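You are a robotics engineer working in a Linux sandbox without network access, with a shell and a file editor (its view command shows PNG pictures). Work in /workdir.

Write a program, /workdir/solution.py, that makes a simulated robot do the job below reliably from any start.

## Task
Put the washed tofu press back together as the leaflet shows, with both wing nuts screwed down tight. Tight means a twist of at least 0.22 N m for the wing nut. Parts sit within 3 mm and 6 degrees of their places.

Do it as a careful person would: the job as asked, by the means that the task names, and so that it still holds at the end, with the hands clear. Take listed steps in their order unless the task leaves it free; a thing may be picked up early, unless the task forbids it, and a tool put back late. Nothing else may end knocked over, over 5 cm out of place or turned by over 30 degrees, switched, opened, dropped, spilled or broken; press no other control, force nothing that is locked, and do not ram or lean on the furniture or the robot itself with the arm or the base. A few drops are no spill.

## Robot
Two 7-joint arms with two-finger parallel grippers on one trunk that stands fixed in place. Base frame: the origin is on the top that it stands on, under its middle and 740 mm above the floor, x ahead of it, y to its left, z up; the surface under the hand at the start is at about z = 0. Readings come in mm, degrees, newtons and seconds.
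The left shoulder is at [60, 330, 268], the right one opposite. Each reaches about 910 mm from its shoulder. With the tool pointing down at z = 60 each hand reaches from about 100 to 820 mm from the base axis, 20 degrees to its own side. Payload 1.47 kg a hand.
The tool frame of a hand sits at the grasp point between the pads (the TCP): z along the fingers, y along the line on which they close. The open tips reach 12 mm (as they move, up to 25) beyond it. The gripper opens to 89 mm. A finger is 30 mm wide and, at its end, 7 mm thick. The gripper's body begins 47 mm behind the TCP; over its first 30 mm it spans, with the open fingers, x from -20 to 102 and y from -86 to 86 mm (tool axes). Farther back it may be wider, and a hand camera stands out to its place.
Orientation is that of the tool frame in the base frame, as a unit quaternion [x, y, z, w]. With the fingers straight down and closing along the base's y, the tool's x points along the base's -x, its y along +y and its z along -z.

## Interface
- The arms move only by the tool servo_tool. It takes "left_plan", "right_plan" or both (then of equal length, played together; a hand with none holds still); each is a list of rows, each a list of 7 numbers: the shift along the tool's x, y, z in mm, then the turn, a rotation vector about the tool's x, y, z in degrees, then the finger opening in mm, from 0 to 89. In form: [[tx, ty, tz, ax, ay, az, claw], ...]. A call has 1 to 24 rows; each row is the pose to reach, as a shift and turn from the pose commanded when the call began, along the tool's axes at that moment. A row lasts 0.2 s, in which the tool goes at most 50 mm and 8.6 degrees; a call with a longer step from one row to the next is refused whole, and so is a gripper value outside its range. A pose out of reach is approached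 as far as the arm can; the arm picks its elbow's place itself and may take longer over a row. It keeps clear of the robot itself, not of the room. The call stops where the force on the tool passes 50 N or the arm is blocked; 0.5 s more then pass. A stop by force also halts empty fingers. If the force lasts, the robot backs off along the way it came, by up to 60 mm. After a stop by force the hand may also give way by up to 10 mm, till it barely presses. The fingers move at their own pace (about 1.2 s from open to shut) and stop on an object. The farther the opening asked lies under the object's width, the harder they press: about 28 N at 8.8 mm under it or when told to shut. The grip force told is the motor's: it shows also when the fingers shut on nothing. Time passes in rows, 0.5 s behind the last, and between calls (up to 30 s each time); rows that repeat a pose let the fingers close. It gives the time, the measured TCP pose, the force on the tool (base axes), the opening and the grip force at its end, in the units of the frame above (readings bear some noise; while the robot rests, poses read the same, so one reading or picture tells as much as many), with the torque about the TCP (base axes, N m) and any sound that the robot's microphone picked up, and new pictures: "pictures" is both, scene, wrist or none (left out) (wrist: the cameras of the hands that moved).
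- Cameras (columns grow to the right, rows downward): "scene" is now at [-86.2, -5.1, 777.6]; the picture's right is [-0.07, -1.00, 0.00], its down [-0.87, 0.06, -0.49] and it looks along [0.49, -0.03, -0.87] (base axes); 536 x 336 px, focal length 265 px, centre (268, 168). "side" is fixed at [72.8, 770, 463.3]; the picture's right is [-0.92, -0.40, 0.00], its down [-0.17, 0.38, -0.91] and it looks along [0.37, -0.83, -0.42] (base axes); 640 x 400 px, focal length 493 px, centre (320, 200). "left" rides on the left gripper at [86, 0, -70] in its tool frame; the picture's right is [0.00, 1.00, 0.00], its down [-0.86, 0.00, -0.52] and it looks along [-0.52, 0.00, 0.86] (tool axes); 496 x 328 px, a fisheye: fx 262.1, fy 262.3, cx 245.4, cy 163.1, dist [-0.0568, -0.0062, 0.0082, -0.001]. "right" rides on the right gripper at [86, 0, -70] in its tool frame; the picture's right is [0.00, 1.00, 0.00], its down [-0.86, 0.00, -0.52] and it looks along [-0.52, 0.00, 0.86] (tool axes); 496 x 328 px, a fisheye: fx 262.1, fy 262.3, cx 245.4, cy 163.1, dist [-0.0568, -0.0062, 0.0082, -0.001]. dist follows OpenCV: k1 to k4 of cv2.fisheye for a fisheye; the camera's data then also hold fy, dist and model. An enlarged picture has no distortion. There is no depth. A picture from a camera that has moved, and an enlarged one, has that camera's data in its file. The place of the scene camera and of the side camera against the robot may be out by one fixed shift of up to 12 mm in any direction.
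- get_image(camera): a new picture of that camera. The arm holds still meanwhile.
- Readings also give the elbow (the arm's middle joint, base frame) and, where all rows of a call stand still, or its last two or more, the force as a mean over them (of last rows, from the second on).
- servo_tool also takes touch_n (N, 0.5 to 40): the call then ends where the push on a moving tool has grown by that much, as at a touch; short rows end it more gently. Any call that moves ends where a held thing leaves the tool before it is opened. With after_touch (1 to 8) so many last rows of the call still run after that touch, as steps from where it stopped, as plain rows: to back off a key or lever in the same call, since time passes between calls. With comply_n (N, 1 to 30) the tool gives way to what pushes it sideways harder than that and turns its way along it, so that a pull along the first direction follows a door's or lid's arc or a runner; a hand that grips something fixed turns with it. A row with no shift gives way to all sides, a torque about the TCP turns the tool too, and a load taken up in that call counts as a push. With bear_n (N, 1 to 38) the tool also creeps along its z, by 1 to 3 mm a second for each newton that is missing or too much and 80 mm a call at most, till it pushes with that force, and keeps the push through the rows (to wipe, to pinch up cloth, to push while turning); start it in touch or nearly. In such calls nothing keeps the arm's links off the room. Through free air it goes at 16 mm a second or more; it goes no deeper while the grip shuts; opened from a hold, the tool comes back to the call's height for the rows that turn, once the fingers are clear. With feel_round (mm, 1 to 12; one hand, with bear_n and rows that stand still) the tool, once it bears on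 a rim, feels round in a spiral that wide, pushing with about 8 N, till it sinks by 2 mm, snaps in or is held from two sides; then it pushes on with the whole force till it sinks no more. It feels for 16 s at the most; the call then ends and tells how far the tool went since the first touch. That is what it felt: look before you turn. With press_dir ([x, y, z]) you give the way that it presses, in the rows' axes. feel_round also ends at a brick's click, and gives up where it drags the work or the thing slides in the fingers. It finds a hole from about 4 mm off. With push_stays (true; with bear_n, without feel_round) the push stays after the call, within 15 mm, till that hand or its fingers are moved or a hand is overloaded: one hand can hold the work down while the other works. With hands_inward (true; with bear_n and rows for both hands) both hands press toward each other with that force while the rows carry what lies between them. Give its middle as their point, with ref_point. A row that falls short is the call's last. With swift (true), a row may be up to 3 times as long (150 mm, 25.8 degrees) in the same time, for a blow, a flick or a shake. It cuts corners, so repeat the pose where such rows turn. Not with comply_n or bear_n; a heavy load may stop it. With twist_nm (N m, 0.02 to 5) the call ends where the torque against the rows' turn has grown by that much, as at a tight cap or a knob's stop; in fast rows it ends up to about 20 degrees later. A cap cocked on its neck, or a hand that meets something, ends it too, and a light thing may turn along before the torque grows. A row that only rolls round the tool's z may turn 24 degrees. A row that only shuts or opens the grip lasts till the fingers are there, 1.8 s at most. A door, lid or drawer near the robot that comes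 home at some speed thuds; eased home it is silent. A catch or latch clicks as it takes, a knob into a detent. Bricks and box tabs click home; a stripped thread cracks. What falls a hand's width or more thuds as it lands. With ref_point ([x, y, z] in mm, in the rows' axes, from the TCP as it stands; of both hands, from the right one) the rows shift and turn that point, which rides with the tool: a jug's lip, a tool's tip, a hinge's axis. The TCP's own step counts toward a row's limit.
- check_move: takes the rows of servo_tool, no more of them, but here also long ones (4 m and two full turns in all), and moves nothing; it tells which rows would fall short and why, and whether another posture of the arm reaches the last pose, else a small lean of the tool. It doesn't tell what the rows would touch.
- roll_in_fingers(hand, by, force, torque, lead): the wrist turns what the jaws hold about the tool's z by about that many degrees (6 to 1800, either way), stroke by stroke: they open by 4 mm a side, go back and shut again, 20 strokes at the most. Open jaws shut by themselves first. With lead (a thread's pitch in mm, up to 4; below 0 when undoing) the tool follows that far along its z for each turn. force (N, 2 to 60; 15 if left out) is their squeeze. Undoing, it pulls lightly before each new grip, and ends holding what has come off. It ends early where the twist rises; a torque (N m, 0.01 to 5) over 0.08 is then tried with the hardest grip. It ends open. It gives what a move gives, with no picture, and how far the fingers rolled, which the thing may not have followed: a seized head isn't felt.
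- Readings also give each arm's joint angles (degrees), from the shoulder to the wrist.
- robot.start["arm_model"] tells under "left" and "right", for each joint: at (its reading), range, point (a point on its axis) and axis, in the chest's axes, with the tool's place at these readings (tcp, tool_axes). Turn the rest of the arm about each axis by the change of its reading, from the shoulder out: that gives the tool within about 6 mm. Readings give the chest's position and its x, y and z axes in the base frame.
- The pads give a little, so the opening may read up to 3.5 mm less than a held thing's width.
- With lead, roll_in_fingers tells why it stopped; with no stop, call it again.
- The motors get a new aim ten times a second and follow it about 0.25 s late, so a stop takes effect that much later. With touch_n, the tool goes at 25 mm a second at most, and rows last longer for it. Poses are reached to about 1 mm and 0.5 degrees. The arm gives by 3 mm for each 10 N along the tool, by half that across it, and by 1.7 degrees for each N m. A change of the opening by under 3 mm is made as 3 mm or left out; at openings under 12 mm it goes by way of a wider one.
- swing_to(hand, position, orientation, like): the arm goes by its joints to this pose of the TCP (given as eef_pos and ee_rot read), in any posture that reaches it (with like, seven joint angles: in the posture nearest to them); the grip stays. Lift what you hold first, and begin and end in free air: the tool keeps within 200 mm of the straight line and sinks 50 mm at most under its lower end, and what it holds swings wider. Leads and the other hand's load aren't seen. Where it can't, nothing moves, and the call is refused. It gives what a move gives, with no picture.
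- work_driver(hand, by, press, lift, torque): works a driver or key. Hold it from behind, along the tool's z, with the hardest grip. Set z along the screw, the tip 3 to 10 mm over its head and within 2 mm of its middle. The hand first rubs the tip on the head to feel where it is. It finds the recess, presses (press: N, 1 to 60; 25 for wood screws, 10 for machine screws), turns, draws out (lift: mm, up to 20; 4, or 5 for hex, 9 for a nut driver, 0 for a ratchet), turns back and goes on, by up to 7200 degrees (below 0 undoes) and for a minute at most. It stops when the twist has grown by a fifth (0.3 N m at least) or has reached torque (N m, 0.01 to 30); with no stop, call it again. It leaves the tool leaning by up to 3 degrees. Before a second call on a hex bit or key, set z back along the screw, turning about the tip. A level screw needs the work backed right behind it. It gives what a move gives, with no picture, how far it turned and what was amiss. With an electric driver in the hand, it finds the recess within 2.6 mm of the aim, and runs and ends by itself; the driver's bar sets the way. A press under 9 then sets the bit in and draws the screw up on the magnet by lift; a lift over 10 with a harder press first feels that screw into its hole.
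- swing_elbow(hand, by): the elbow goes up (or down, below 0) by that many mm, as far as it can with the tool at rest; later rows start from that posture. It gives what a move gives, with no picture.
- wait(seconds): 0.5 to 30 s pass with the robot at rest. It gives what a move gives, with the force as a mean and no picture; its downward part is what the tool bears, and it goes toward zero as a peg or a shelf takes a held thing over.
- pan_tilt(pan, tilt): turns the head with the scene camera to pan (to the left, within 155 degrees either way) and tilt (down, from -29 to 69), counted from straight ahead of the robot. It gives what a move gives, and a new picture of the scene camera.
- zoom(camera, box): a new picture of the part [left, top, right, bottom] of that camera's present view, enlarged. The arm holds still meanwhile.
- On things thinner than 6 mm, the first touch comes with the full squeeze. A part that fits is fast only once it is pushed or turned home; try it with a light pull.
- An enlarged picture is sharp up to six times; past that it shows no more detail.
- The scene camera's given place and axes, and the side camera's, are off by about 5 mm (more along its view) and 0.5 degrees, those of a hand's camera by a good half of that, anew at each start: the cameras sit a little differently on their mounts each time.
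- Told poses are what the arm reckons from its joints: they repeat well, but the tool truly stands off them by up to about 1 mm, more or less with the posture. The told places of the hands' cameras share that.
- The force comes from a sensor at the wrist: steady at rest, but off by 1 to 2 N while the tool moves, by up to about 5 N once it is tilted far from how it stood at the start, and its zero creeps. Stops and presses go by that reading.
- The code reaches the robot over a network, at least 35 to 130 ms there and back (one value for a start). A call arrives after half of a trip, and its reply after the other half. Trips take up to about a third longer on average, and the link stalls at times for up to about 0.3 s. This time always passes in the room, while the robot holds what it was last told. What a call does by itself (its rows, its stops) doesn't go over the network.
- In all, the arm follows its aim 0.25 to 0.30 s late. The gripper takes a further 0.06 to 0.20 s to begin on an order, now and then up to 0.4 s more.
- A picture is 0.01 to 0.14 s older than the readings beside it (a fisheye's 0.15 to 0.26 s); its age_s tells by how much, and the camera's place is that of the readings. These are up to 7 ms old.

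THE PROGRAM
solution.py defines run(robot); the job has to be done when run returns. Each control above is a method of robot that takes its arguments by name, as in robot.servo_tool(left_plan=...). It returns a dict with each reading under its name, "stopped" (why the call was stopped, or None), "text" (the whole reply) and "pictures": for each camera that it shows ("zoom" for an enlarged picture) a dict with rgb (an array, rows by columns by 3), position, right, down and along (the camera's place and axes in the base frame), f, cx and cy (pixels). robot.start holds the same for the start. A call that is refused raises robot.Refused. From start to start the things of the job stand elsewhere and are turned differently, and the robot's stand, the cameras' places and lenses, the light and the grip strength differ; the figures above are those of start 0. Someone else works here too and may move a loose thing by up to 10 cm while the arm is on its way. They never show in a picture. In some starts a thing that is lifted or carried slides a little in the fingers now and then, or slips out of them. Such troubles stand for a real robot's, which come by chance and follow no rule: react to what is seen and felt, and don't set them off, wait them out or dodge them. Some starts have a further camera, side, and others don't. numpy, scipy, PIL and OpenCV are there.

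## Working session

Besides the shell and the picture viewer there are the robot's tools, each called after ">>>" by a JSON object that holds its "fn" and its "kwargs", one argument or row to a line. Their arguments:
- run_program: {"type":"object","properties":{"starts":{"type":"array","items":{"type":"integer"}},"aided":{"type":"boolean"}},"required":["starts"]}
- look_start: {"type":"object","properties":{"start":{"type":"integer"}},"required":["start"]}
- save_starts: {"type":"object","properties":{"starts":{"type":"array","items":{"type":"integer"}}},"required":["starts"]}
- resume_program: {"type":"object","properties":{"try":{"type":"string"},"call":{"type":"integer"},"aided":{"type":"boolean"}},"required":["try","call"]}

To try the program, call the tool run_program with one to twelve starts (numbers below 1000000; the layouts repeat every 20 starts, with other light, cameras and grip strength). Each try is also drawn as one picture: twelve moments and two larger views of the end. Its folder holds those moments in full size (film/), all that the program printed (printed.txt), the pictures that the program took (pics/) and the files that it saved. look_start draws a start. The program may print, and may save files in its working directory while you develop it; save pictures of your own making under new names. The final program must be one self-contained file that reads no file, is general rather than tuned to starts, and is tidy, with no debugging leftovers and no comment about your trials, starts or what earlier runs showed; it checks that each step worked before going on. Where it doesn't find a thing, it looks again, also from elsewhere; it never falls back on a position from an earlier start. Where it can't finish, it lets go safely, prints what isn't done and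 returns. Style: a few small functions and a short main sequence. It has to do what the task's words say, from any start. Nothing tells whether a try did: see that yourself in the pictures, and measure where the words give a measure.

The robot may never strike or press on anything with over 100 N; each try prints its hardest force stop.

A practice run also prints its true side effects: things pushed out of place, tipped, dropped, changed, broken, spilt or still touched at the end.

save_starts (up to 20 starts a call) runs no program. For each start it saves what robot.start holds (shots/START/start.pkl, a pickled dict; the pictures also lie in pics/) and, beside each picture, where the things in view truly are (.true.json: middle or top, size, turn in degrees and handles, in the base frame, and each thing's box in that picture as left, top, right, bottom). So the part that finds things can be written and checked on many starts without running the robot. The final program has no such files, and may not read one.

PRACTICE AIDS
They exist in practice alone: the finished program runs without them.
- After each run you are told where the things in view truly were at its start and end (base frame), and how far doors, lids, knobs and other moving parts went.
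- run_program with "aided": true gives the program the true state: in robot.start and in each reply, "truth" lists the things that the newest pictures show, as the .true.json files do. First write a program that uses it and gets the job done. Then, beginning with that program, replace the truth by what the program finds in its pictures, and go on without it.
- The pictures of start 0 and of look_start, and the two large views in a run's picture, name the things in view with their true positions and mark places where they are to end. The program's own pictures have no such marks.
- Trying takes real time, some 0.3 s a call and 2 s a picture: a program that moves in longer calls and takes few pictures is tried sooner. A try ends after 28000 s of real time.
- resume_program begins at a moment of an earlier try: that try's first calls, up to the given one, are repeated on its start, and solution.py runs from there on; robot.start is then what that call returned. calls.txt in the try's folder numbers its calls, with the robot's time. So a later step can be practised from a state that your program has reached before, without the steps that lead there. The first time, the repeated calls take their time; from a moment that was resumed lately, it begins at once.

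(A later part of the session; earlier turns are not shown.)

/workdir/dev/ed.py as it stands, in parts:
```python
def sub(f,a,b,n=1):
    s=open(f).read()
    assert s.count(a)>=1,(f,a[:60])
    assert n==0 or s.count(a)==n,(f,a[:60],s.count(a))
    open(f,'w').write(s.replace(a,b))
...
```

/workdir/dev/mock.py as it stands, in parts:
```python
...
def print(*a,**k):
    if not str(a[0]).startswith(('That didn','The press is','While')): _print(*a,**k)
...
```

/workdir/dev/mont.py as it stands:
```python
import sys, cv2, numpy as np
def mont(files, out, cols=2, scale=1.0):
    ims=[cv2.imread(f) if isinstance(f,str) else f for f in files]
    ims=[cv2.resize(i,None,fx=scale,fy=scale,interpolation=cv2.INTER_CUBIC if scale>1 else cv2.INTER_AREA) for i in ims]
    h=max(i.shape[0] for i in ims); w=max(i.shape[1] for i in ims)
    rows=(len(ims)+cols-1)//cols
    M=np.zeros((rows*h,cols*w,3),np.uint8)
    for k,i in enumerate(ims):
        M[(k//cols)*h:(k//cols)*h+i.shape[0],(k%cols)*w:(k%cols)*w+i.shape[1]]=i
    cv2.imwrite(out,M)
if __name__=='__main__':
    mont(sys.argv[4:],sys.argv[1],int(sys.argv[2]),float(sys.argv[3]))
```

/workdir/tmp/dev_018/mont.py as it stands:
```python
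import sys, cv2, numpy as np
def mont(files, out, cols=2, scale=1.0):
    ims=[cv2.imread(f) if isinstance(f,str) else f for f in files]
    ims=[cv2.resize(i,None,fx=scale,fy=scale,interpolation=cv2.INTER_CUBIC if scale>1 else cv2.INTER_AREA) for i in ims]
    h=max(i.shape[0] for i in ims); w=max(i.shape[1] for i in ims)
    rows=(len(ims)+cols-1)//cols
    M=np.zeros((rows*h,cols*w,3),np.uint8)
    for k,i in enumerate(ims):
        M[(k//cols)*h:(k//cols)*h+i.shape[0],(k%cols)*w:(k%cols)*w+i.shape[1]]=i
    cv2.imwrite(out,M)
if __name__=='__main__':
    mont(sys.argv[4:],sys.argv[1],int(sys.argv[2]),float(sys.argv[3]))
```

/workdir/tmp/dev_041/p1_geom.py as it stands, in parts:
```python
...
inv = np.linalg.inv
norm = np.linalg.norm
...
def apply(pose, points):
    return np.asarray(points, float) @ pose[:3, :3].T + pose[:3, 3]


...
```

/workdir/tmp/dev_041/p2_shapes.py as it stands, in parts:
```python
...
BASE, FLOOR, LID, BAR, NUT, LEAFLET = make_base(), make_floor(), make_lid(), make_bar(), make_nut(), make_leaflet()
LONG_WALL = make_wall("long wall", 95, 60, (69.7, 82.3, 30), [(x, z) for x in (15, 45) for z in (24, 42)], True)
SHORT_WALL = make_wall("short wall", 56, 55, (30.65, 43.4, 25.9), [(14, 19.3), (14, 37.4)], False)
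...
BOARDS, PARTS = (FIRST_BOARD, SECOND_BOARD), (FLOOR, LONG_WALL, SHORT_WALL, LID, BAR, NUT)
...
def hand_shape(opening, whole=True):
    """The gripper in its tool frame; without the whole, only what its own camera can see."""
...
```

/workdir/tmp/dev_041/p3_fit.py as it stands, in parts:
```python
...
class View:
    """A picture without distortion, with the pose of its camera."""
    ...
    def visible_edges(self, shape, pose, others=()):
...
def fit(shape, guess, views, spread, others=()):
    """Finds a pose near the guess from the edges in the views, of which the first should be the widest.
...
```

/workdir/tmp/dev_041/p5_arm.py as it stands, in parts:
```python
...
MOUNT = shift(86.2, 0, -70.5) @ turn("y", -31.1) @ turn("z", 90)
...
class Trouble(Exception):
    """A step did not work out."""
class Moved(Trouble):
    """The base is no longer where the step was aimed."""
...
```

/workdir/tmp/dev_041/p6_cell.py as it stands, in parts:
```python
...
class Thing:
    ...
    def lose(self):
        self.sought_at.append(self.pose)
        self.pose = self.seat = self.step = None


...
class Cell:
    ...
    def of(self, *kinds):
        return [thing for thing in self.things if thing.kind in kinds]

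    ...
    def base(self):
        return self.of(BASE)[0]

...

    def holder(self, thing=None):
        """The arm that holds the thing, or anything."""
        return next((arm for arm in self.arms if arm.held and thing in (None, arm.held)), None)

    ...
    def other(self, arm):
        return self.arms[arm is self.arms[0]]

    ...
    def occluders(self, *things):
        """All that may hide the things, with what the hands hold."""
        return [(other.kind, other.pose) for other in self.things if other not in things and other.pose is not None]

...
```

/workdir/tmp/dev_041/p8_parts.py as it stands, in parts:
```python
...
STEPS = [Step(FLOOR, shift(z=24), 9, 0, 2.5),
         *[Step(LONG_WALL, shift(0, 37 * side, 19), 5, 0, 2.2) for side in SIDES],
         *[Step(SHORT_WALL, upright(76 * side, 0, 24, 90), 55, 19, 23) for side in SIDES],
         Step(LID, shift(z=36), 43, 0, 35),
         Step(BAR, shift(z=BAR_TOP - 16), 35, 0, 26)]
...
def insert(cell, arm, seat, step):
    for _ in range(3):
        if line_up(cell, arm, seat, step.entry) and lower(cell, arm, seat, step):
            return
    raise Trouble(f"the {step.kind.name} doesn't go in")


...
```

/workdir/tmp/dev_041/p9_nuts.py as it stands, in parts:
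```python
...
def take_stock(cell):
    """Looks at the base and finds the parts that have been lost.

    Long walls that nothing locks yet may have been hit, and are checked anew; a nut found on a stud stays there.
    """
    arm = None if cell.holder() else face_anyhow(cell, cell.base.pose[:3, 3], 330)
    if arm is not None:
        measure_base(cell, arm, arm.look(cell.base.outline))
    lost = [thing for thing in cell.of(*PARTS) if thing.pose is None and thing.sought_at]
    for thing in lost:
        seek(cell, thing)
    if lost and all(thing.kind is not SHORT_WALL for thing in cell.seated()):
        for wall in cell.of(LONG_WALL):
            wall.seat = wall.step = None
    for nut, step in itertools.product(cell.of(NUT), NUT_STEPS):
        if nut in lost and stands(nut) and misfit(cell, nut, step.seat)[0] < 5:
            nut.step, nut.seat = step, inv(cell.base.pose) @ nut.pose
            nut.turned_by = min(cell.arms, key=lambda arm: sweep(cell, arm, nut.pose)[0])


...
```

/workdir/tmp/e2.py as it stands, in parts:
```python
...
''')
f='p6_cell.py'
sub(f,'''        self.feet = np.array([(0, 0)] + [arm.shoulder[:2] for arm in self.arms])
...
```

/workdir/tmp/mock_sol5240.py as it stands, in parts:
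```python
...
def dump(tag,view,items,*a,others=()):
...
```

View /workdir/runs/041_start99/film.png

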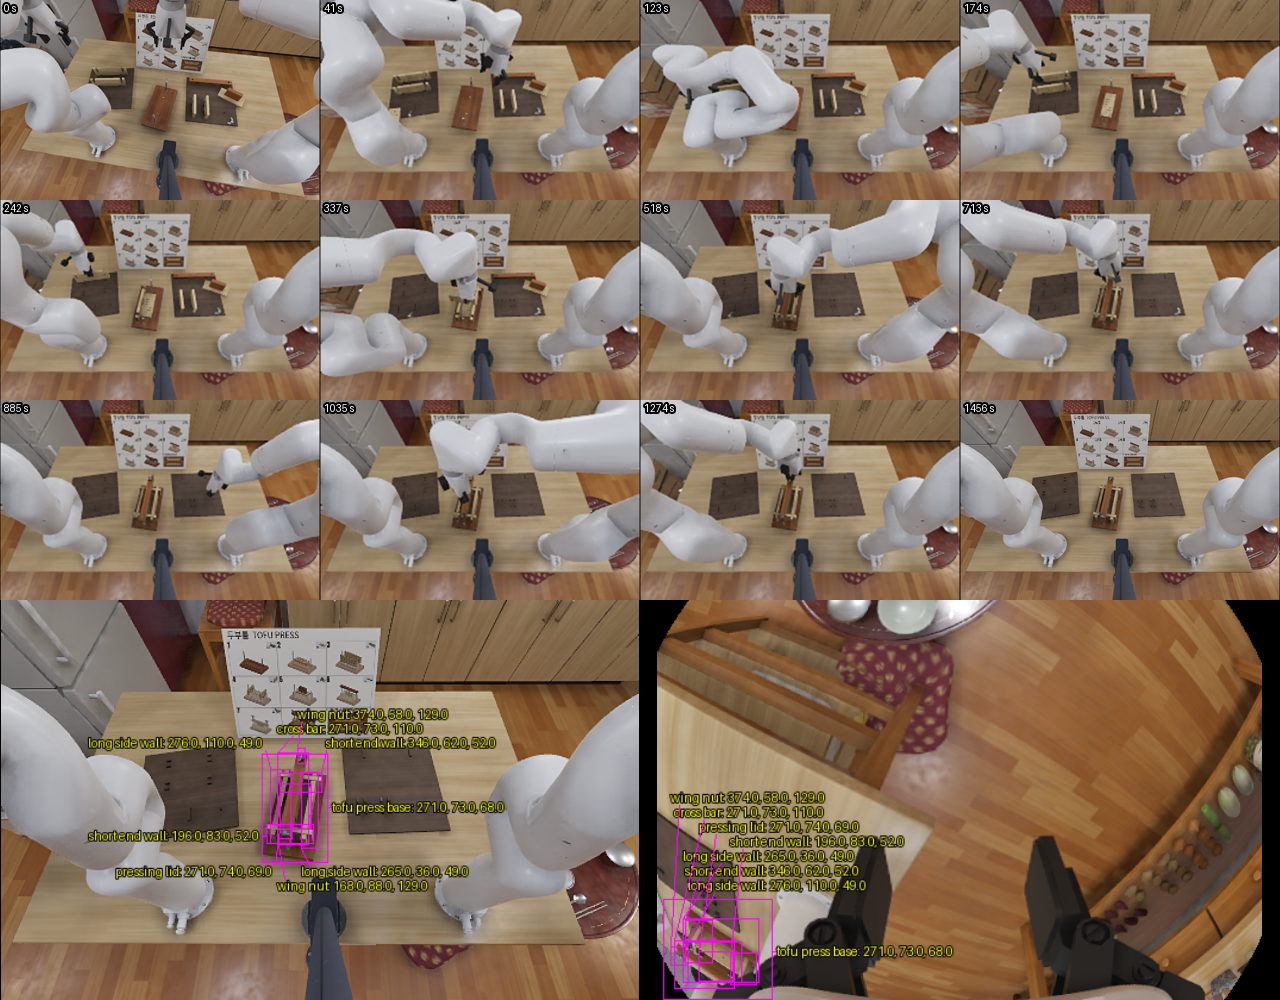

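```bash
cd /workdir; cat > solution.py <<'EOF'
def run(robot):
    s=robot.start
    print({k:v for k,v in s.items() if k in('t','stopped','stops so far','left_eef_pos','left_finger_gap','left_force')})
EOF
cd runs/041_start99; python3 ../../dev/mont.py /workdir/tmp/m4.png 3 0.75 $(for n in 344 361 481 497 512 544; do echo pics/${n}_zoom.png; done)
```

```text
(no output)
```

>>> {"fn": "resume_program", "kwargs": {
  "try": "041_start99",
  "call": 465
}}

```text
start 99: the program ran to its end; ended at 585 s after 0 calls; force stops 0; side effects: tp nut0 is still touched; picture: runs/042_start99/film.png
truly, at the start (base frame, mm): tofu press base middle [270.0, 72.0, 68.0], turned 171.0 degrees; slotted floor middle [184.0, 454.0, 15.0], turned 6.0 degrees; long side wall middle [371.0, 390.0, 38.0], turned -80.0 degrees; short end wall middle [291.0, -105.0, 36.0], turned 2.0 degrees; long side wall middle [450.0, 403.0, 38.0], turned -80.0 degrees; short end wall middle [293.0, -170.0, 36.0], turned 2.0 degrees; pressing lid middle [386.0, -310.0, 41.0], turned 66.0 degrees; cross bar middle [471.0, -193.0, 24.0], turned -88.0 degrees; wing nut middle [220.0, 373.0, 17.0], turned 24.0 degrees; wing nut middle [240.0, -298.0, 17.0], turned 146.0 degrees; first tofu press board middle [357.0, 387.0, 9.0], turned -80.0 degrees; tofu press leaflet middle [635.0, 60.0, 133.0], turned -90.0 degrees; second tofu press board middle [359.0, -197.0, 9.0], turned -88.0 degrees
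truly, at the end (base frame, mm): tofu press base middle [270.0, 72.0, 68.0], turned 171.0 degrees; slotted floor middle [270.0, 72.0, 30.0], turned -9.0 degrees; long side wall middle [276.0, 108.0, 49.0], turned -9.0 degrees; short end wall middle [345.0, 60.0, 52.0], turned -99.0 degrees; long side wall middle [264.0, 35.0, 49.0], turned 171.0 degrees; short end wall middle [194.0, 83.0, 52.0], turned 81.0 degrees; pressing lid middle [270.0, 73.0, 69.0], turned 171.0 degrees; cross bar middle [270.0, 72.0, 110.0], turned -9.0 degrees; wing nut middle [225.0, 360.0, 17.0], turned 49.0 degrees; wing nut middle [238.0, -296.0, 17.0], turned 146.0 degrees; first tofu press board middle [351.0, 386.0, 9.0], turned -80.0 degrees
{'stopped': None, 't': 585.1, 'left_eef_pos': [225.3, 367.6, 39.9], 'left_force': [-0.7, 1.9, 6.9], 'left_finger_gap': 12.8}
```

View /workdir/tmp/m4.png

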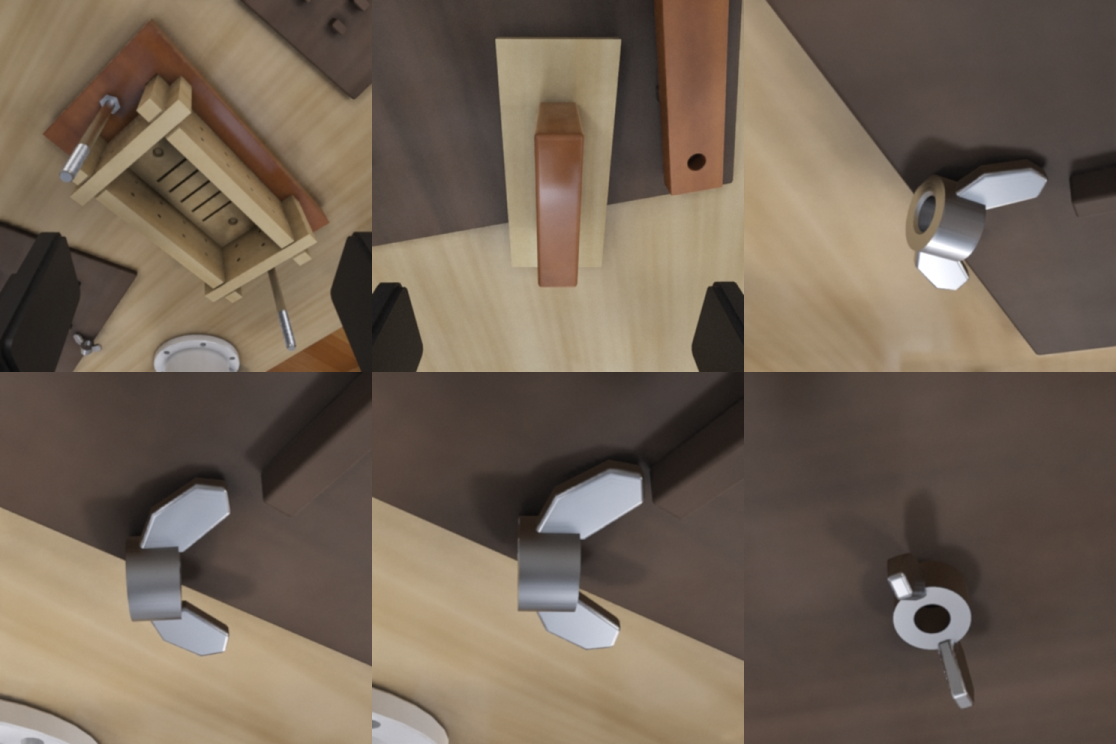

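>>> {"fn": "resume_program", "kwargs": {
  "try": "041_start99",
  "call": 555
}}

```text
start 99: the program ran to its end; ended at 680 s after 0 calls; force stops 1, the hardest at 50 N; side effects: none; picture: runs/043_start99/film.png
truly, at the start (base frame, mm): tofu press base middle [270.0, 72.0, 68.0], turned 171.0 degrees; slotted floor middle [184.0, 454.0, 15.0], turned 6.0 degrees; long side wall middle [371.0, 390.0, 38.0], turned -80.0 degrees; short end wall middle [291.0, -105.0, 36.0], turned 2.0 degrees; long side wall middle [450.0, 403.0, 38.0], turned -80.0 degrees; short end wall middle [293.0, -170.0, 36.0], turned 2.0 degrees; pressing lid middle [386.0, -310.0, 41.0], turned 66.0 degrees; cross bar middle [471.0, -193.0, 24.0], turned -88.0 degrees; wing nut middle [220.0, 373.0, 17.0], turned 24.0 degrees; wing nut middle [240.0, -298.0, 17.0], turned 146.0 degrees; first tofu press board middle [357.0, 387.0, 9.0], turned -80.0 degrees; tofu press leaflet middle [635.0, 60.0, 133.0], turned -90.0 degrees; second tofu press board middle [359.0, -197.0, 9.0], turned -88.0 degrees
truly, at the end (base frame, mm): tofu press base middle [270.0, 72.0, 68.0], turned 171.0 degrees; long side wall middle [276.0, 109.0, 49.0], turned -8.0 degrees; short end wall middle [345.0, 60.0, 52.0], turned -99.0 degrees; long side wall middle [264.0, 35.0, 49.0], turned 171.0 degrees; short end wall middle [195.0, 83.0, 52.0], turned 81.0 degrees; pressing lid middle [270.0, 73.0, 69.0], turned 172.0 degrees; cross bar middle [269.0, 73.0, 110.0], turned -9.0 degrees; wing nut middle [354.0, 388.0, 19.0], turned -7.0 degrees; wing nut middle [238.0, -296.0, 17.0], turned 146.0 degrees; tofu press leaflet middle [635.0, 60.0, 133.0], turned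 -90.0 degrees; second tofu press board middle [359.0, -197.0, 9.0], turned -88.0 degrees; first tofu press board middle [351.0, 386.0, 9.0], turned -80.0 degrees
{'stopped': None, 't': 680.4, 'left_eef_pos': [372.2, 58.4, 140.2], 'left_force': [-0.1, 0.5, -0.1], 'left_finger_gap': 55.5, 'stops so far': '1, the hardest at 50 N'}
```

>>> {"fn": "resume_program", "kwargs": {
  "try": "041_start99",
  "call": 493
}}

```text
start 99: the program ran to its end; ended at 622 s after 0 calls; force stops 1, the hardest at 50 N; side effects: none; picture: runs/044_start99/film.png
truly, at the start (base frame, mm): tofu press base middle [270.0, 72.0, 68.0], turned 171.0 degrees; slotted floor middle [184.0, 454.0, 15.0], turned 6.0 degrees; long side wall middle [371.0, 390.0, 38.0], turned -80.0 degrees; short end wall middle [291.0, -105.0, 36.0], turned 2.0 degrees; long side wall middle [450.0, 403.0, 38.0], turned -80.0 degrees; short end wall middle [293.0, -170.0, 36.0], turned 2.0 degrees; pressing lid middle [386.0, -310.0, 41.0], turned 66.0 degrees; cross bar middle [471.0, -193.0, 24.0], turned -88.0 degrees; wing nut middle [220.0, 373.0, 17.0], turned 24.0 degrees; wing nut middle [240.0, -298.0, 17.0], turned 146.0 degrees; first tofu press board middle [357.0, 387.0, 9.0], turned -80.0 degrees; tofu press leaflet middle [635.0, 60.0, 133.0], turned -90.0 degrees; second tofu press board middle [359.0, -197.0, 9.0], turned -88.0 degrees
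truly, at the end (base frame, mm): tofu press base middle [270.0, 72.0, 68.0], turned 171.0 degrees; long side wall middle [276.0, 108.0, 49.0], turned -9.0 degrees; short end wall middle [345.0, 60.0, 52.0], turned -99.0 degrees; long side wall middle [264.0, 35.0, 49.0], turned 171.0 degrees; short end wall middle [194.0, 83.0, 52.0], turned 81.0 degrees; pressing lid middle [270.0, 73.0, 69.0], turned 171.0 degrees; cross bar middle [270.0, 72.0, 110.0], turned -9.0 degrees; wing nut middle [354.0, 388.0, 19.0], turned 24.0 degrees; wing nut middle [238.0, -296.0, 17.0], turned 146.0 degrees; first tofu press board middle [351.0, 386.0, 9.0], turned -80.0 degrees; tofu press leaflet middle [635.0, 60.0, 133.0], turned -90.0 degrees
{'stopped': None, 't': 621.8, 'left_eef_pos': [374.6, 389.4, 73.7], 'left_force': [-0.2, 0.5, -0.3], 'left_finger_gap': 35.2, 'stops so far': '1, the hardest at 50 N'}
```

>>> {"fn": "resume_program", "kwargs": {
  "try": "041_start99",
  "call": 482
}}

```text
start 99: the program ran to its end; ended at 610 s after 0 calls; force stops 1, the hardest at 50 N; side effects: tp nut0 is still touched; picture: runs/045_start99/film.png
truly, at the start (base frame, mm): tofu press base middle [270.0, 72.0, 68.0], turned 171.0 degrees; slotted floor middle [184.0, 454.0, 15.0], turned 6.0 degrees; long side wall middle [371.0, 390.0, 38.0], turned -80.0 degrees; short end wall middle [291.0, -105.0, 36.0], turned 2.0 degrees; long side wall middle [450.0, 403.0, 38.0], turned -80.0 degrees; short end wall middle [293.0, -170.0, 36.0], turned 2.0 degrees; pressing lid middle [386.0, -310.0, 41.0], turned 66.0 degrees; cross bar middle [471.0, -193.0, 24.0], turned -88.0 degrees; wing nut middle [220.0, 373.0, 17.0], turned 24.0 degrees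; wing nut middle [240.0, -298.0, 17.0], turned 146.0 degrees; first tofu press board middle [357.0, 387.0, 9.0], turned -80.0 degrees; tofu press leaflet middle [635.0, 60.0, 133.0], turned -90.0 degrees; second tofu press board middle [359.0, -197.0, 9.0], turned -88.0 degrees
truly, at the end (base frame, mm): tofu press base middle [270.0, 72.0, 68.0], turned 171.0 degrees; long side wall middle [276.0, 108.0, 49.0], turned -9.0 degrees; short end wall middle [345.0, 60.0, 52.0], turned -99.0 degrees; long side wall middle [264.0, 35.0, 49.0], turned 171.0 degrees; short end wall middle [194.0, 83.0, 52.0], turned 81.0 degrees; pressing lid middle [270.0, 73.0, 69.0], turned 171.0 degrees; cross bar middle [270.0, 72.0, 110.0], turned -9.0 degrees; wing nut middle [225.0, 363.0, 24.0], turned -6.0 degrees; wing nut middle [238.0, -296.0, 17.0], turned 146.0 degrees; first tofu press board middle [351.0, 386.0, 9.0], turned -80.0 degrees
{'stopped': 'stopped in row 1 (left hand): the force on the tool passed its limit at 50 N (the readings are from after the stop); the commanded pose is now the measured one', 't': 610.0, 'left_eef_pos': [230.2, 357.4, 38.8], 'left_force': [0.5, 1.2, 1.0], 'left_finger_gap': 17.2, 'stops so far': '1, the hardest at 50 N'}
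```

```bash
cd /workdir; cp tmp/final_041.py solution.py; ls -d runs/033*; grep -n "dump(" dev/p[0-9]_*.py | cut -c1-220; cat dev/scene.py | head -40; grep "^#" runs/033_start60/log.txt 2>/dev/null | sed -n 20,50p | cut -c1-150; grep -n "def line_up" -A24 dev/p8_parts.py
```

```text
runs/033_start60
runs/033_start61
runs/033_start63
runs/033_start65
runs/033_start66
runs/033_start69
runs/033_start71
runs/033_start72
runs/033_start73
runs/033_start76
runs/033_start78
runs/033_start79
dev/p7_look.py:82:    dump("pick_out", view, cell.around())  #D
dev/p7_look.py:92:    dump("trace", view, cell.around())  #D
dev/p7_look.py:123:    dump("refind", view, [(kind, best.pose)], kind.name, best.merit, untwist(inv(thing.pose) @ best.pose), others=others)  #D
dev/p7_look.py:162:    dump("base", view, [(BASE, pose)], share, untwist(inv(before) @ pose), others=others)  #D
dev/p7_look.py:180:            dump("cal", view, [(BASE, pose)], share)  #D
dev/p8_parts.py:86:        dump("hold", view, [(thing.kind, pose)], share, untwist(inv(view.tool @ arm.hold) @ pose))  #D
dev/p8_parts.py:378:            dump("sits", view, [(thing.kind, thing.pose)], merit, misfit(cell, thing, seat), others=cell.occluders(thing))  #D
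dev/p9_nuts.py:131:            dump("nut", view, [(NUT, pose)], merit, pose[2, 3], untwist(inv(nut.pose) @ pose))  #D
"""scene(run, n): a Cell in the state of dump n (planning only)."""
import sys,pickle,os,time
sys.argv=sys.argv[:1]
exec(open('/workdir/dev/mock.py').read().split("if __name__=='__main__':")[0])
byname={k.name:k for k in KINDS.values()}
def scene(run,n):
    global N
    N=int(run.split('start')[1])%20
    m=Mock(N); cell=Cell(m); m.setup(cell)
    d=pickle.load(open('/workdir/runs/%s/d%03d.pkl'%(run,n),'rb'))
    out=[]
    for name,p in d['items']+d['others']:
        t=next(u for u in cell.things if u.kind.name==name and u.pose is None); t.pose=p; out.append(t)
    for a in cell.arms: cell.park(a)
    return cell,out[0]
#20 base 0.96 [0.23 0.16 -0.06 0.05 0.01 -0.07]
#21 base 0.94 [-0.41 -0.10 0.35 -0.04 -0.10 0.06]
#22 sits 0.98 [0.70 0.79 0.25]
#23 refind long wall 0.79 [-2.65 -0.22 2.99 -0.13 2.03 0.07]
#24 hold 0.83 [1.88 -0.06 -5.28 -0.05 -1.57 -0.07]
#25 base 0.92 [0.42 0.11 -0.13 -0.06 -0.04 -0.04]
#26 hold 0.82 [-0.06 0.05 0.01 0.03 0.05 0.02]
#27 base 0.97 [-0.57 0.22 -0.03 0.07 0.11 0.03]
#28 hold 0.83 [0.00 0.08 0.06 0.08 0.02 0.00]
#29 base 0.97 [0.09 0.01 -0.45 0.03 0.02 0.00]
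#30 hold 0.83 [-0.00 0.01 -0.02 0.01 -0.01 0.00]
#31 base 0.96 [0.04 -0.12 0.18 0.07 0.05 0.05]
#32 hold 0.83 [0.01 0.03 -0.02 0.02 -0.02 0.01]
#33 base 0.96 [-0.05 -0.09 0.08 0.04 0.02 -0.02]
#34 base 0.74 [-5.87 1.25 1.41 0.01 0.52 -2.33]
#35 base 0.95 [-3.27 0.41 -1.70 -0.03 -0.57 0.10]
#36 sits 0.93 [0.42 0.42 0.21]
#37 refind long wall 0.79 [-3.13 0.27 1.95 0.21 2.50 0.10]
#38 hold 0.86 [1.24 0.07 -3.29 0.02 -1.70 -0.06]
#39 base 0.86 [0.26 -0.86 0.28 -0.19 -0.17 0.20]
#40 hold 0.77 [-0.13 -0.01 0.22 -0.02 0.15 0.02]
#41 base 0.88 [-0.45 0.05 0.40 0.05 0.04 -0.23]
#42 base 0.91 [0.04 -0.05 -0.02 -0.03 0.05 0.04]
#43 sits 0.78 [0.76 3.12 2.21]
#44 base 0.72 [0.01 0.22 -0.45 0.08 0.13 0.00]
#45 sits 0.84 [0.55 0.23 0.13]
#46 refind short wall 0.81 [-1.20 1.43 2.09 0.31 0.35 0.09]
#47 hold 0.83 [0.27 -0.04 -1.26 0.12 -0.09 -0.10]
#48 base 0.68 [-0.21 -0.22 0.47 0.06 -0.07 0.09]
#49 hold 0.82 [0.11 0.04 0.01 0.00 -0.05 0.02]
#50 base 0.74 [-0.07 0.31 -0.09 0.18 0.04 -0.04]
307:def line_up(cell, arm, seat, entry):
308-    """Brings the held part to just over its seat, by what the hand's camera shows of both; tells if it got there."""
309-    thing, height = arm.held, max(OVER_STUDS - seat[2, 3], entry + 20)
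310-    cell.travel(arm, raised(cell.base.pose @ seat @ inv(arm.hold), height), descent=height - entry)
311-    for _ in range(5):
312-        view = arm.look(np.vstack([apply(cell.base.pose, BASE.points), apply(arm.load_pose, thing.kind.corners)]))
313-        measure_hold(cell, arm, arm.look(thing.outline, False) if thing.kind is NUT else view)
314-        if not measure_base(cell, arm, view):
315-            raise Moved("the base has been moved")
316-        error = untwist(inv(cell.base.pose @ seat) @ thing.pose)
317-        note("error", error)  #D
318-        if norm(error[:2]) < 0.35 and abs(error[5]) * thing.kind.extent[0] < 25 and abs(error[2]) < entry + 10:
319-            break
320-        goal = raised(cell.base.pose @ seat @ inv(arm.hold), entry + 6) @ inv(view.tool) @ arm.aim
321-        if not (arm.line(raised(goal, max(error[2] - entry - 6, 4)), 10) and arm.line(goal, 5, touch_n=7)):
322-            arm.check_hold()
323-            arm.shun(cell.base.pose @ seat @ inv(arm.hold))
324-            return False
325-    return True
326-
327-
328-def lower(cell, arm, seat, step):
329-    """Lowers the held part into its seat, feeling round for it if need be; tells whether it lodged."""
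330-    def height():
331-        return arm.load_pose[2, 3] - (cell.base.pose @ seat)[2, 3]
```

```bash
cd /workdir; cat > tmp/q3.py <<'EOF'
import sys,pickle,glob,re,numpy as np
sys.path.insert(0,'/workdir')
from solution import *
np.set_printoptions(suppress=True,precision=2,linewidth=200)
K={k.name:k for k in (BASE,LEAFLET,*PARTS,*BOARDS)}
def load(f):
    d=pickle.load(open(f,'rb')); t=d['told']
    v=View(dict(position=t[:3,3],right=t[:3,0],down=t[:3,1],along=t[:3,2],f=d['f'],cx=d['centre'][0]+.5,cy=d['centre'][1]+.5,rgb=d['rgb']))
    v.pose=d['pose']; v.blockers=[(hand_shape(round(d['gap']),False),t@inv(MOUNT))]
    return v,d
out=[]
for run in sorted(glob.glob('runs/033_*')+glob.glob('runs/032_*'))[int(sys.argv[1])::2]:
    tags=re.findall(r'^#(\d+) (\w+) (\S+)',open(run+'/log.txt').read(),re.M)
    for (n0,t0,_),(n,t,sh) in zip(tags,tags[1:]):
        if t0=='hold' and t=='base' and float(sh)>.42:
            v,d=load(run+'/d%03d.pkl'%int(n)); base=d['items'][0][1]
            others=[(K[a],p) for a,p in d['others']]
            held=max(others,key=lambda o:-norm(apply(o[1],o[0].middle)-(v.told@inv(MOUNT))[:3,3]))
            if held[0] in (NUT,BAR): continue
            for st in STEPS[:5]:
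                seat=base@st.seat
                there=[o for o in others if o[0] is st.kind and o is not held and norm(apply(o[1],st.kind.middle)-apply(seat,st.kind.middle))<8]
                if not there and (st.kind is not LONG_WALL or held[0] is FLOOR): continue
                if not there and norm((apply(held[1],held[0].middle)-apply(seat,st.kind.middle))[:2])<15: continue
                oth=[o for o in others if not any(o is x for x in there)]+[(BASE,base)]
                cnt=len(v.visible_edges(st.kind,seat,oth)[0])
                pose,share,_=fit(st.kind,seat,[v],(0.5,0.5,0.5,1.5,0.3,0.3),oth)
                out.append((run[5:],int(n),held[0].name,st.kind.name,bool(there),cnt,share))
pickle.dump(out,open('tmp/q3_%s.pkl'%sys.argv[1],'wb'))
EOF
export OMP_NUM_THREADS=1 OPENBLAS_NUM_THREADS=1; time (python3 tmp/q3.py 0 & python3 tmp/q3.py 1; wait); python3 - <<'EOF'
import pickle,numpy as np,collections
o=pickle.load(open('/workdir/tmp/q3_0.pkl','rb'))+pickle.load(open('/workdir/tmp/q3_1.pkl','rb'))
g=collections.defaultdict(list)
for r in o: g[r[2:5]].append(r)
for k,v in sorted(g.items()):
    s=np.array([r[6] for r in v]); c=np.array([r[5] for r in v])
    print(k,len(v),'share',np.percentile(s,[0,2,10,50,90,100]).round(2),'cnt',np.percentile(c,[0,10,50]))
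    v.sort(key=lambda r:r[6]*(1 if k[2] else -1)); print('    ',[(r[0],r[1],r[5],round(r[6],2)) for r in v[:4]])
EOF
```

```text
('lid', 'long wall', True) 178 share [0.6  0.74 0.82 0.97 0.98 0.98] cnt [22. 36. 85.]
     [('033_start61', 72, 22, np.float64(0.6)), ('032_start48', 73, 36, np.float64(0.62)), ('032_start48', 77, 85, np.float64(0.65)), ('032_start42', 72, 93, np.float64(0.72))]
('lid', 'short wall', True) 178 share [0.   0.   0.44 0.85 0.97 0.98] cnt [ 0.  29.  55.5]
     [('032_start42', 70, 0, 0.0), ('032_start42', 72, 8, 0.0), ('032_start42', 74, 0, 0.0), ('032_start42', 76, 0, 0.0)]
('lid', 'slotted floor', True) 89 share [0.   0.   0.   0.   0.   0.85] cnt [0. 0. 0.]
     [('032_start40', 64, 10, 0.0), ('032_start40', 66, 0, 0.0), ('032_start40', 68, 0, 0.0), ('032_start40', 70, 0, 0.0)]
('long wall', 'long wall', False) 81 share [0.04 0.04 0.06 0.11 0.2  0.28] cnt [258. 283. 318.]
     [('033_start65', 34, 405, np.float64(0.28)), ('032_start44', 31, 439, np.float64(0.25)), ('033_start79', 35, 444, np.float64(0.25)), ('032_start62', 30, 313, np.float64(0.23))]
('long wall', 'long wall', True) 86 share [0.74 0.75 0.8  0.87 0.92 0.95] cnt [226.  311.5 323. ]
     [('033_start63', 41, 325, np.float64(0.74)), ('033_start63', 39, 328, np.float64(0.75)), ('033_start61', 31, 420, np.float64(0.76)), ('033_start63', 37, 330, np.float64(0.76))]
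('long wall', 'slotted floor', True) 167 share [0.73 0.86 0.95 0.98 1.   1.  ] cnt [162.  298.6 324. ]
     [('032_start50', 33, 353, np.float64(0.73)), ('033_start60', 39, 358, np.float64(0.76)), ('033_start72', 39, 330, np.float64(0.85)), ('033_start65', 43, 345, np.float64(0.86))]
('short wall', 'long wall', True) 376 share [0.51 0.7  0.79 0.92 0.97 0.99] cnt [167. 190. 273.]
     [('033_start61', 65, 275, np.float64(0.51)), ('033_start61', 63, 279, np.float64(0.52)), ('033_start61', 61, 282, np.float64(0.6)), ('033_start61', 59, 278, np.float64(0.62))]
('short wall', 'short wall', True) 94 share [0.44 0.55 0.72 0.96 0.99 0.99] cnt [ 42.   51.3 131.5]
     [('033_start61', 65, 74, np.float64(0.44)), ('032_start57', 59, 66, np.float64(0.54)), ('033_start61', 61, 59, np.float64(0.55)), ('033_start61', 63, 63, np.float64(0.57))]
('short wall', 'slotted floor', True) 188 share [0.   0.   0.5  0.99 0.99 1.  ] cnt [  0.   66.7 224. ]
     [('032_start44', 72, 0, 0.0), ('033_start73', 57, 63, 0.0), ('032_start42', 59, 8, 0.0), ('032_start42', 61, 4, 0.0)]
real	0m41.893s
user	1m15.694s
sys	0m1.389s
```

```bash
cd /workdir/dev; python3 - <<'EOF'
from ed import *
sub('p6_cell.py','''    def holder(self, thing=None):''','''    def unlocked_walls(self):
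        """The long walls in their grooves, as long as no short wall keeps them from tipping out."""
        seated = self.seated()
        return [thing for thing in seated if thing.kind is LONG_WALL and all(other.kind is not SHORT_WALL for other in seated)]

    def holder(self, thing=None):''')
sub('p8_parts.py','''def line_up(cell, arm, seat, entry):''','''def check_walls(cell, view):
    """Makes sure that the long walls which the view should show are still in their grooves."""
    def gone(wall):
        others = cell.occluders(wall)
        return (len(view.visible_edges(LONG_WALL, wall.pose, others)[0]) > 150
                and fit(LONG_WALL, wall.pose, [view], (0.5, 0.5, 0.5, 1.5, 0.3, 0.3), others)[1] < 0.38)

    fallen = list(filter(gone, cell.unlocked_walls()))
    for wall in fallen:
        wall.lose()
    if fallen:
        raise Trouble("a long wall has left its groove")


def line_up(cell, arm, seat, entry):''')
sub('p8_parts.py','''            raise Moved("the base has been moved")
''','''            raise Moved("the base has been moved")
        check_walls(cell, view)
''')
sub('p9_nuts.py','''    if lost and all(thing.kind is not SHORT_WALL for thing in cell.seated()):
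        for wall in cell.of(LONG_WALL):
            wall.seat = wall.step = None
''','''    for wall in cell.unlocked_walls() if lost else ():
        wall.seat = wall.step = None
''')
EOF
python3 build.py
```

```text
(no output)
```

>>> {"fn": "run_program", "kwargs": {
  "starts": [102],
  "aided": false
}}

```text
start 102: the program ran to its end; ended at 1504 s after 1161 calls; force stops 0; side effects: none; picture: runs/046_start102/film.png
truly, at the start (base frame, mm): tofu press base middle [297.0, -13.0, 68.0], turned 158.0 degrees; slotted floor middle [246.0, 369.0, 19.0], turned -98.0 degrees; long side wall middle [338.0, 267.0, 38.0], turned -87.0 degrees; short end wall middle [220.0, -220.0, 36.0], turned 13.0 degrees; long side wall middle [418.0, 271.0, 38.0], turned -87.0 degrees; short end wall middle [234.0, -284.0, 36.0], turned 13.0 degrees; pressing lid middle [342.0, -368.0, 41.0], turned 113.0 degrees; cross bar middle [413.0, -274.0, 24.0], turned -77.0 degrees; wing nut middle [57.0, 227.0, 9.0], turned -156.0 degrees; wing nut middle [226.0, -350.0, 17.0], turned -30.0 degrees; tofu press leaflet middle [585.0, 10.0, 133.0], turned -90.0 degrees; second tofu press board middle [304.0, -298.0, 9.0], turned -77.0 degrees; first tofu press board middle [323.0, 266.0, 9.0], turned -87.0 degrees
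truly, at the end (base frame, mm): tofu press base middle [297.0, -19.0, 68.0], turned 152.0 degrees; slotted floor middle [297.0, -20.0, 30.0], turned 152.0 degrees; long side wall middle [315.0, 13.0, 49.0], turned 152.0 degrees; short end wall middle [364.0, -55.0, 52.0], turned 62.0 degrees; long side wall middle [280.0, -52.0, 49.0], turned -28.0 degrees; short end wall middle [231.0, 17.0, 52.0], turned 62.0 degrees; pressing lid middle [298.0, -19.0, 69.0], turned 152.0 degrees; cross bar middle [297.0, -19.0, 110.0], turned -28.0 degrees; wing nut middle [206.0, 30.0, 129.0], turned 29.0 degrees; wing nut middle [389.0, -69.0, 129.0], turned -94.0 degrees
That didn't work: a long wall has left its groove.
The press is together and both wing nuts are tight.
```

```bash
cd /workdir; grep -n "TROUBLE" -B32 -A25 runs/046_start102/log.txt | cut -c1-170
```

```text
55-#20 refind long wall 0.93 [1.15 -1.09 0.28 -0.44 -0.51 0.23]
56-plan long wall right 4.31 [-0.00 0.00 59 180 0.00 0.00] [65 47 0.39 75 0.08 57 -29] False
57-down None [0.33 -0.54 -0.31]
58-grip 11.90 [-0.50 -0.20 1.00]
59-#21 hold 0.85 [0.01 -0.08 -0.42 -0.12 0.47 0.03]
60-#22 base 0.97 [0.42 -1.75 -0.05 -0.11 -0.05 0.07]
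61-error [-0.46 -0.36 131 -0.22 0.51 0.18]
62-#23 hold 0.94 [-0.06 0.10 0.03 0.07 0.04 -0.01]
63-#24 base 0.93 [-0.13 0.37 -0.28 -0.13 0.04 -0.05]
64-error [0.36 0.03 11.20 0.39 -0.02 0.23]
65-#25 hold 0.95 [0.01 0.00 0.02 0.03 -0.00 0.01]
66-#26 base 0.92 [0.02 0.02 0.31 -0.07 0.03 0.03]
67-error [-0.40 0.02 11.01 0.50 -0.02 0.23]
68-#27 hold 0.92 [-0.01 -0.03 -0.03 -0.02 -0.00 0.01]
69-#28 base 0.95 [0.15 -0.13 -0.15 -0.07 -0.00 -0.01]
70-error [0.38 -0.22 10.62 -0.12 -0.06 -0.19]
71-#29 hold 0.93 [-0.01 0.01 -0.01 0.00 0.01 0.00]
72-#30 base 0.92 [-0.18 -0.12 0.20 -0.02 -0.01 0.01]
73-error [0.38 -0.23 11.20 -0.11 -0.05 -0.18]
74-lowered -3.00 None [-0.17 -0.34 -0.30 0.00 -0.03 -0.18]
75-#31 base 0.97 [-0.06 -0.03 -0.50 0.26 -0.04 0.01]
76-#32 sits 0.97 [0.00 0.52 0.44]
77-SAVED state2 long wall t 204.00
78-plan long wall left 4.61 [-0.00 0.00 59 0.00 180 0.00] [9.35 -2.50 0.03 150 -0.94 33 -77] False
79-#33 refind long wall 0.64 [26 14.71 -2.63 2.33 -0.18 0.16]
80-plan long wall left 4.27 [-0.00 0.00 59 0.00 180 0.00] [5.59 -3.73 0.02 151 -0.60 35 -81] False
81-#34 refind long wall 0.73 [-1.45 -2.50 1.61 -2.48 0.76 0.03]
82-plan long wall left 4.47 [-0.00 0.00 59 0.00 180 0.00] [5.63 -5.38 -0.06 154 0.05 32 -81] False
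83-down None [-0.43 -0.04 -0.32]
84-grip 11.90 [2.20 -0.20 2.20]
85-#35 hold 0.79 [-0.05 0.04 -0.56 0.07 0.25 -0.13]
86-#36 base 0.94 [-1.28 3.39 0.96 0.09 -0.05 -0.98]
87:TROUBLE a long wall has left its groove
88-#37 base 0.86 [0.04 -1.33 -0.72 0.02 0.05 0.04]
89-locate long wall 0.99 [354 123 13.19] -13.40 94.21
90-#38 pick_out
91-plan long wall left 6.40 [30 16.31 30 90 0.00 0.00] [39 11.56 -0.27 141 -6.22 31 31] True
92-#39 refind long wall 0.84 [0.24 0.78 1.22 0.73 -0.20 -0.01]
93-plan long wall left 5.94 [30 16.31 30 90 0.00 0.00] [39 11.79 -0.29 140 -7.32 31 32] True
94-down None [0.57 0.11 -0.20]
95-grip 59.80 [0.00 0.40 1.60]
96-#40 hold 0.84 [-0.75 -0.54 0.02 0.00 -0.00 -0.23]
97-#41 hold 0.79 [0.01 -0.02 -0.04 -0.04 -0.01 0.02]
98-grip 11.90 [-0.50 0.60 0.40]
99-#42 hold 0.96 [0.56 0.01 -1.06 -0.08 -0.06 0.06]
100-#43 base 0.97 [-0.09 0.24 0.04 -0.04 -0.02 -0.03]
101-error [1.32 -1.65 130 -0.33 -0.13 0.14]
102-#44 hold 0.98 [0.07 0.03 0.14 0.05 -0.08 -0.03]
103-#45 base 0.98 [-0.35 -0.08 -0.23 -0.15 0.05 -0.04]
104-error [0.68 -0.37 11.36 0.32 0.01 0.12]
105-#46 hold 0.97 [-0.00 0.01 0.01 0.03 0.00 0.01]
106-#47 base 0.95 [0.02 -0.10 0.17 -0.09 0.03 0.00]
107-error [0.32 -0.44 10.86 -0.01 -0.18 -0.39]
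108-#48 hold 0.97 [-0.02 0.01 -0.02 0.01 0.03 -0.00]
109-#49 base 0.95 [0.05 0.04 0.09 -0.06 -0.01 0.03]
110-error [-0.27 0.48 10.71 0.06 -0.14 0.10]
111-#50 hold 0.97 [-0.01 0.04 0.01 0.01 0.01 -0.01]
112-#51 base 0.95 [-0.04 0.15 0.15 -0.04 0.00 -0.00]
```

```bash
cd /workdir; ls runs/046_start102 | grep -v "^d[0-9]" | head -30; cat dev/tr.py | head -30; sed -n 20,56p runs/046_start102/log.txt | cut -c1-150; sed -n 160,200p runs/046_start102/calls.txt | awk '{printf "%s:%s:%s ", $1,$2,substr($4,1,2)}'; cd runs/046_start102; python3 ../../dev/mont.py /workdir/tmp/m4.png 3 0.9 d020.png d032.png d033.png d034.png d036.png d037.png
```

```text
calls.txt
film
film.png
log.txt
pics
printed.txt
solution.py
state1.pkl
state10.pkl
state2.pkl
state3.pkl
state4.pkl
state5.pkl
state6.pkl
state7.pkl
state8.pkl
state9.pkl
from p9_nuts import *
KINDS={'tofu press base':BASE,'slotted floor':FLOOR,'long side wall':LONG_WALL,'short end wall':SHORT_WALL,'pressing lid':LID,'cross bar':BAR,'wing nut':NUT,'tofu press leaflet':LEAFLET,'first tofu press board':FIRST_BOARD,'second tofu press board':SECOND_BOARD}
def from_truth(things):
    out=[]
    for t in things:
        k=KINDS.get(t['name'])
        if k is None: continue
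        c=t['centre']; P=upright(*c,t['yaw'])
        if k is NUT and t['tilt']>45: P=P@turn('x',90)
        if k is LEAFLET: P=upright(c[0],c[1],0,t['yaw']+90)@shift(-96.5)
        else: P=P@shift(z=-t['size'][2]/2)
        out.append(Thing(k,P))
    return out
locate cross bar 0.65 [176 242 22] 92.96 69.64
locate slotted floor 0.96 [248 370 12.99] 81.57 10.17
locate wing nut 0.85 [62 217 17.80] -155.97 90.97
locate wing nut 0.00
#10 pick_out
board 0.97 [326 267 -1.50] -87.01
board 0.89 [305 -298 -2.25] -77.57
sharpen short wall 0.96 [0.04 -0.53 -1.65]
sharpen short wall 0.93 [0.71 -0.88 -1.98]
sharpen lid 0.96 [3.04 -1.13 -1.52]
sharpen second board 0.77 [0.95 0.78 -0.60]
locate cross bar 0.96 [413 -272 14.62] 102.65 0.92
locate wing nut 0.71 [229 -339 14.24] -30.28 89.85
#11 pick_out
sharpen long wall 0.88 [-0.77 -0.08 -1.65]
sharpen long wall 0.83 [-0.61 0.70 -0.69]
sharpen slotted floor 0.95 [-1.97 -1.08 0.30]
sharpen first board 0.90 [-1.50 -0.19 -0.83]
#12 pick_out
plan slotted floor left 15.37 [5.49 0.00 25 -0.00 -165 -0.00] [28 -56 -86 169 -49 56 -99] False
#13 refind slotted floor 0.95 [-0.66 -0.29 -0.40 -0.53 -0.18 -0.17]
plan slotted floor left 15.26 [5.49 0.00 25 -0.00 -165 -0.00] [28 -56 -86 170 -49 56 -99] False
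down None [-0.56 0.97 0.73]
grip 58.10 [0.00 0.00 0.80]
#14 hold 0.98 [0.44 -0.04 -1.13 -0.03 -0.18 -0.08]
#15 base 0.91 [-0.28 1.57 -0.06 -0.10 -0.07 -0.21]
error [-0.03 1.72 125 0.17 -0.47 0.15]
#16 hold 0.98 [-0.06 -0.01 0.17 -0.18 0.14 -0.05]
#17 base 1.00 [0.00 -0.20 -0.32 0.01 0.03 0.13]
error [-0.24 -0.19 15.75 -0.18 0.19 -0.02]
lowered -3.00 stopped in row 8 ( [0.46 -0.59 -0.05 -0.18 0.19 -0.02]
#18 base 0.92 [-0.12 0.26 0.29 0.02 0.01 -0.00]
#19 sits 0.98 [0.64 1.12 0.62]
SAVED state1 slotted floor t 145.30
plan long wall right 4.80 [-0.00 0.00 59 180 0.00 0.00] [65 47 0.38 74 0.25 59 -28] False
#20 refind long wall 0.93 [1.15 -1.09 0.28 -0.44 -0.51 0.23]
plan long wall right 4.31 [-0.00 0.00 59 180 0.00 0.00] [65 47 0.39 75 0.08 57 -29] False
160:209.4:sw 161:212.4:sw 162:212.4:ch 163:213.2:se 164:213.3:ch 165:214.3:wa 166:214.4:zo 167:217.7:sw 168:217.7:ch 169:218.5:se 170:218.6:ch 171:219.6:wa 172:219.7:zo 173:220.9:ch 174:221.7:se 175:221.8:ch 176:223.6:se 177:226.6:se 178:227.9:se 179:229.3:se 180:230.7:se 181:231.7:se 182:231.8:ch 183:232.8:se 184:235.9:sw 185:235.9:ch 186:236.7:se 187:237.8:wa 188:237.8:zo 189:238.8:se 190:241.5:ch 191:242.4:se 192:244.9:sw 193:244.9:ch 194:246.7:se 195:248.3:se 196:250.1:se 197:251.3:se 198:252.7:se 199:252.8:ch 200:253.6:se 
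```

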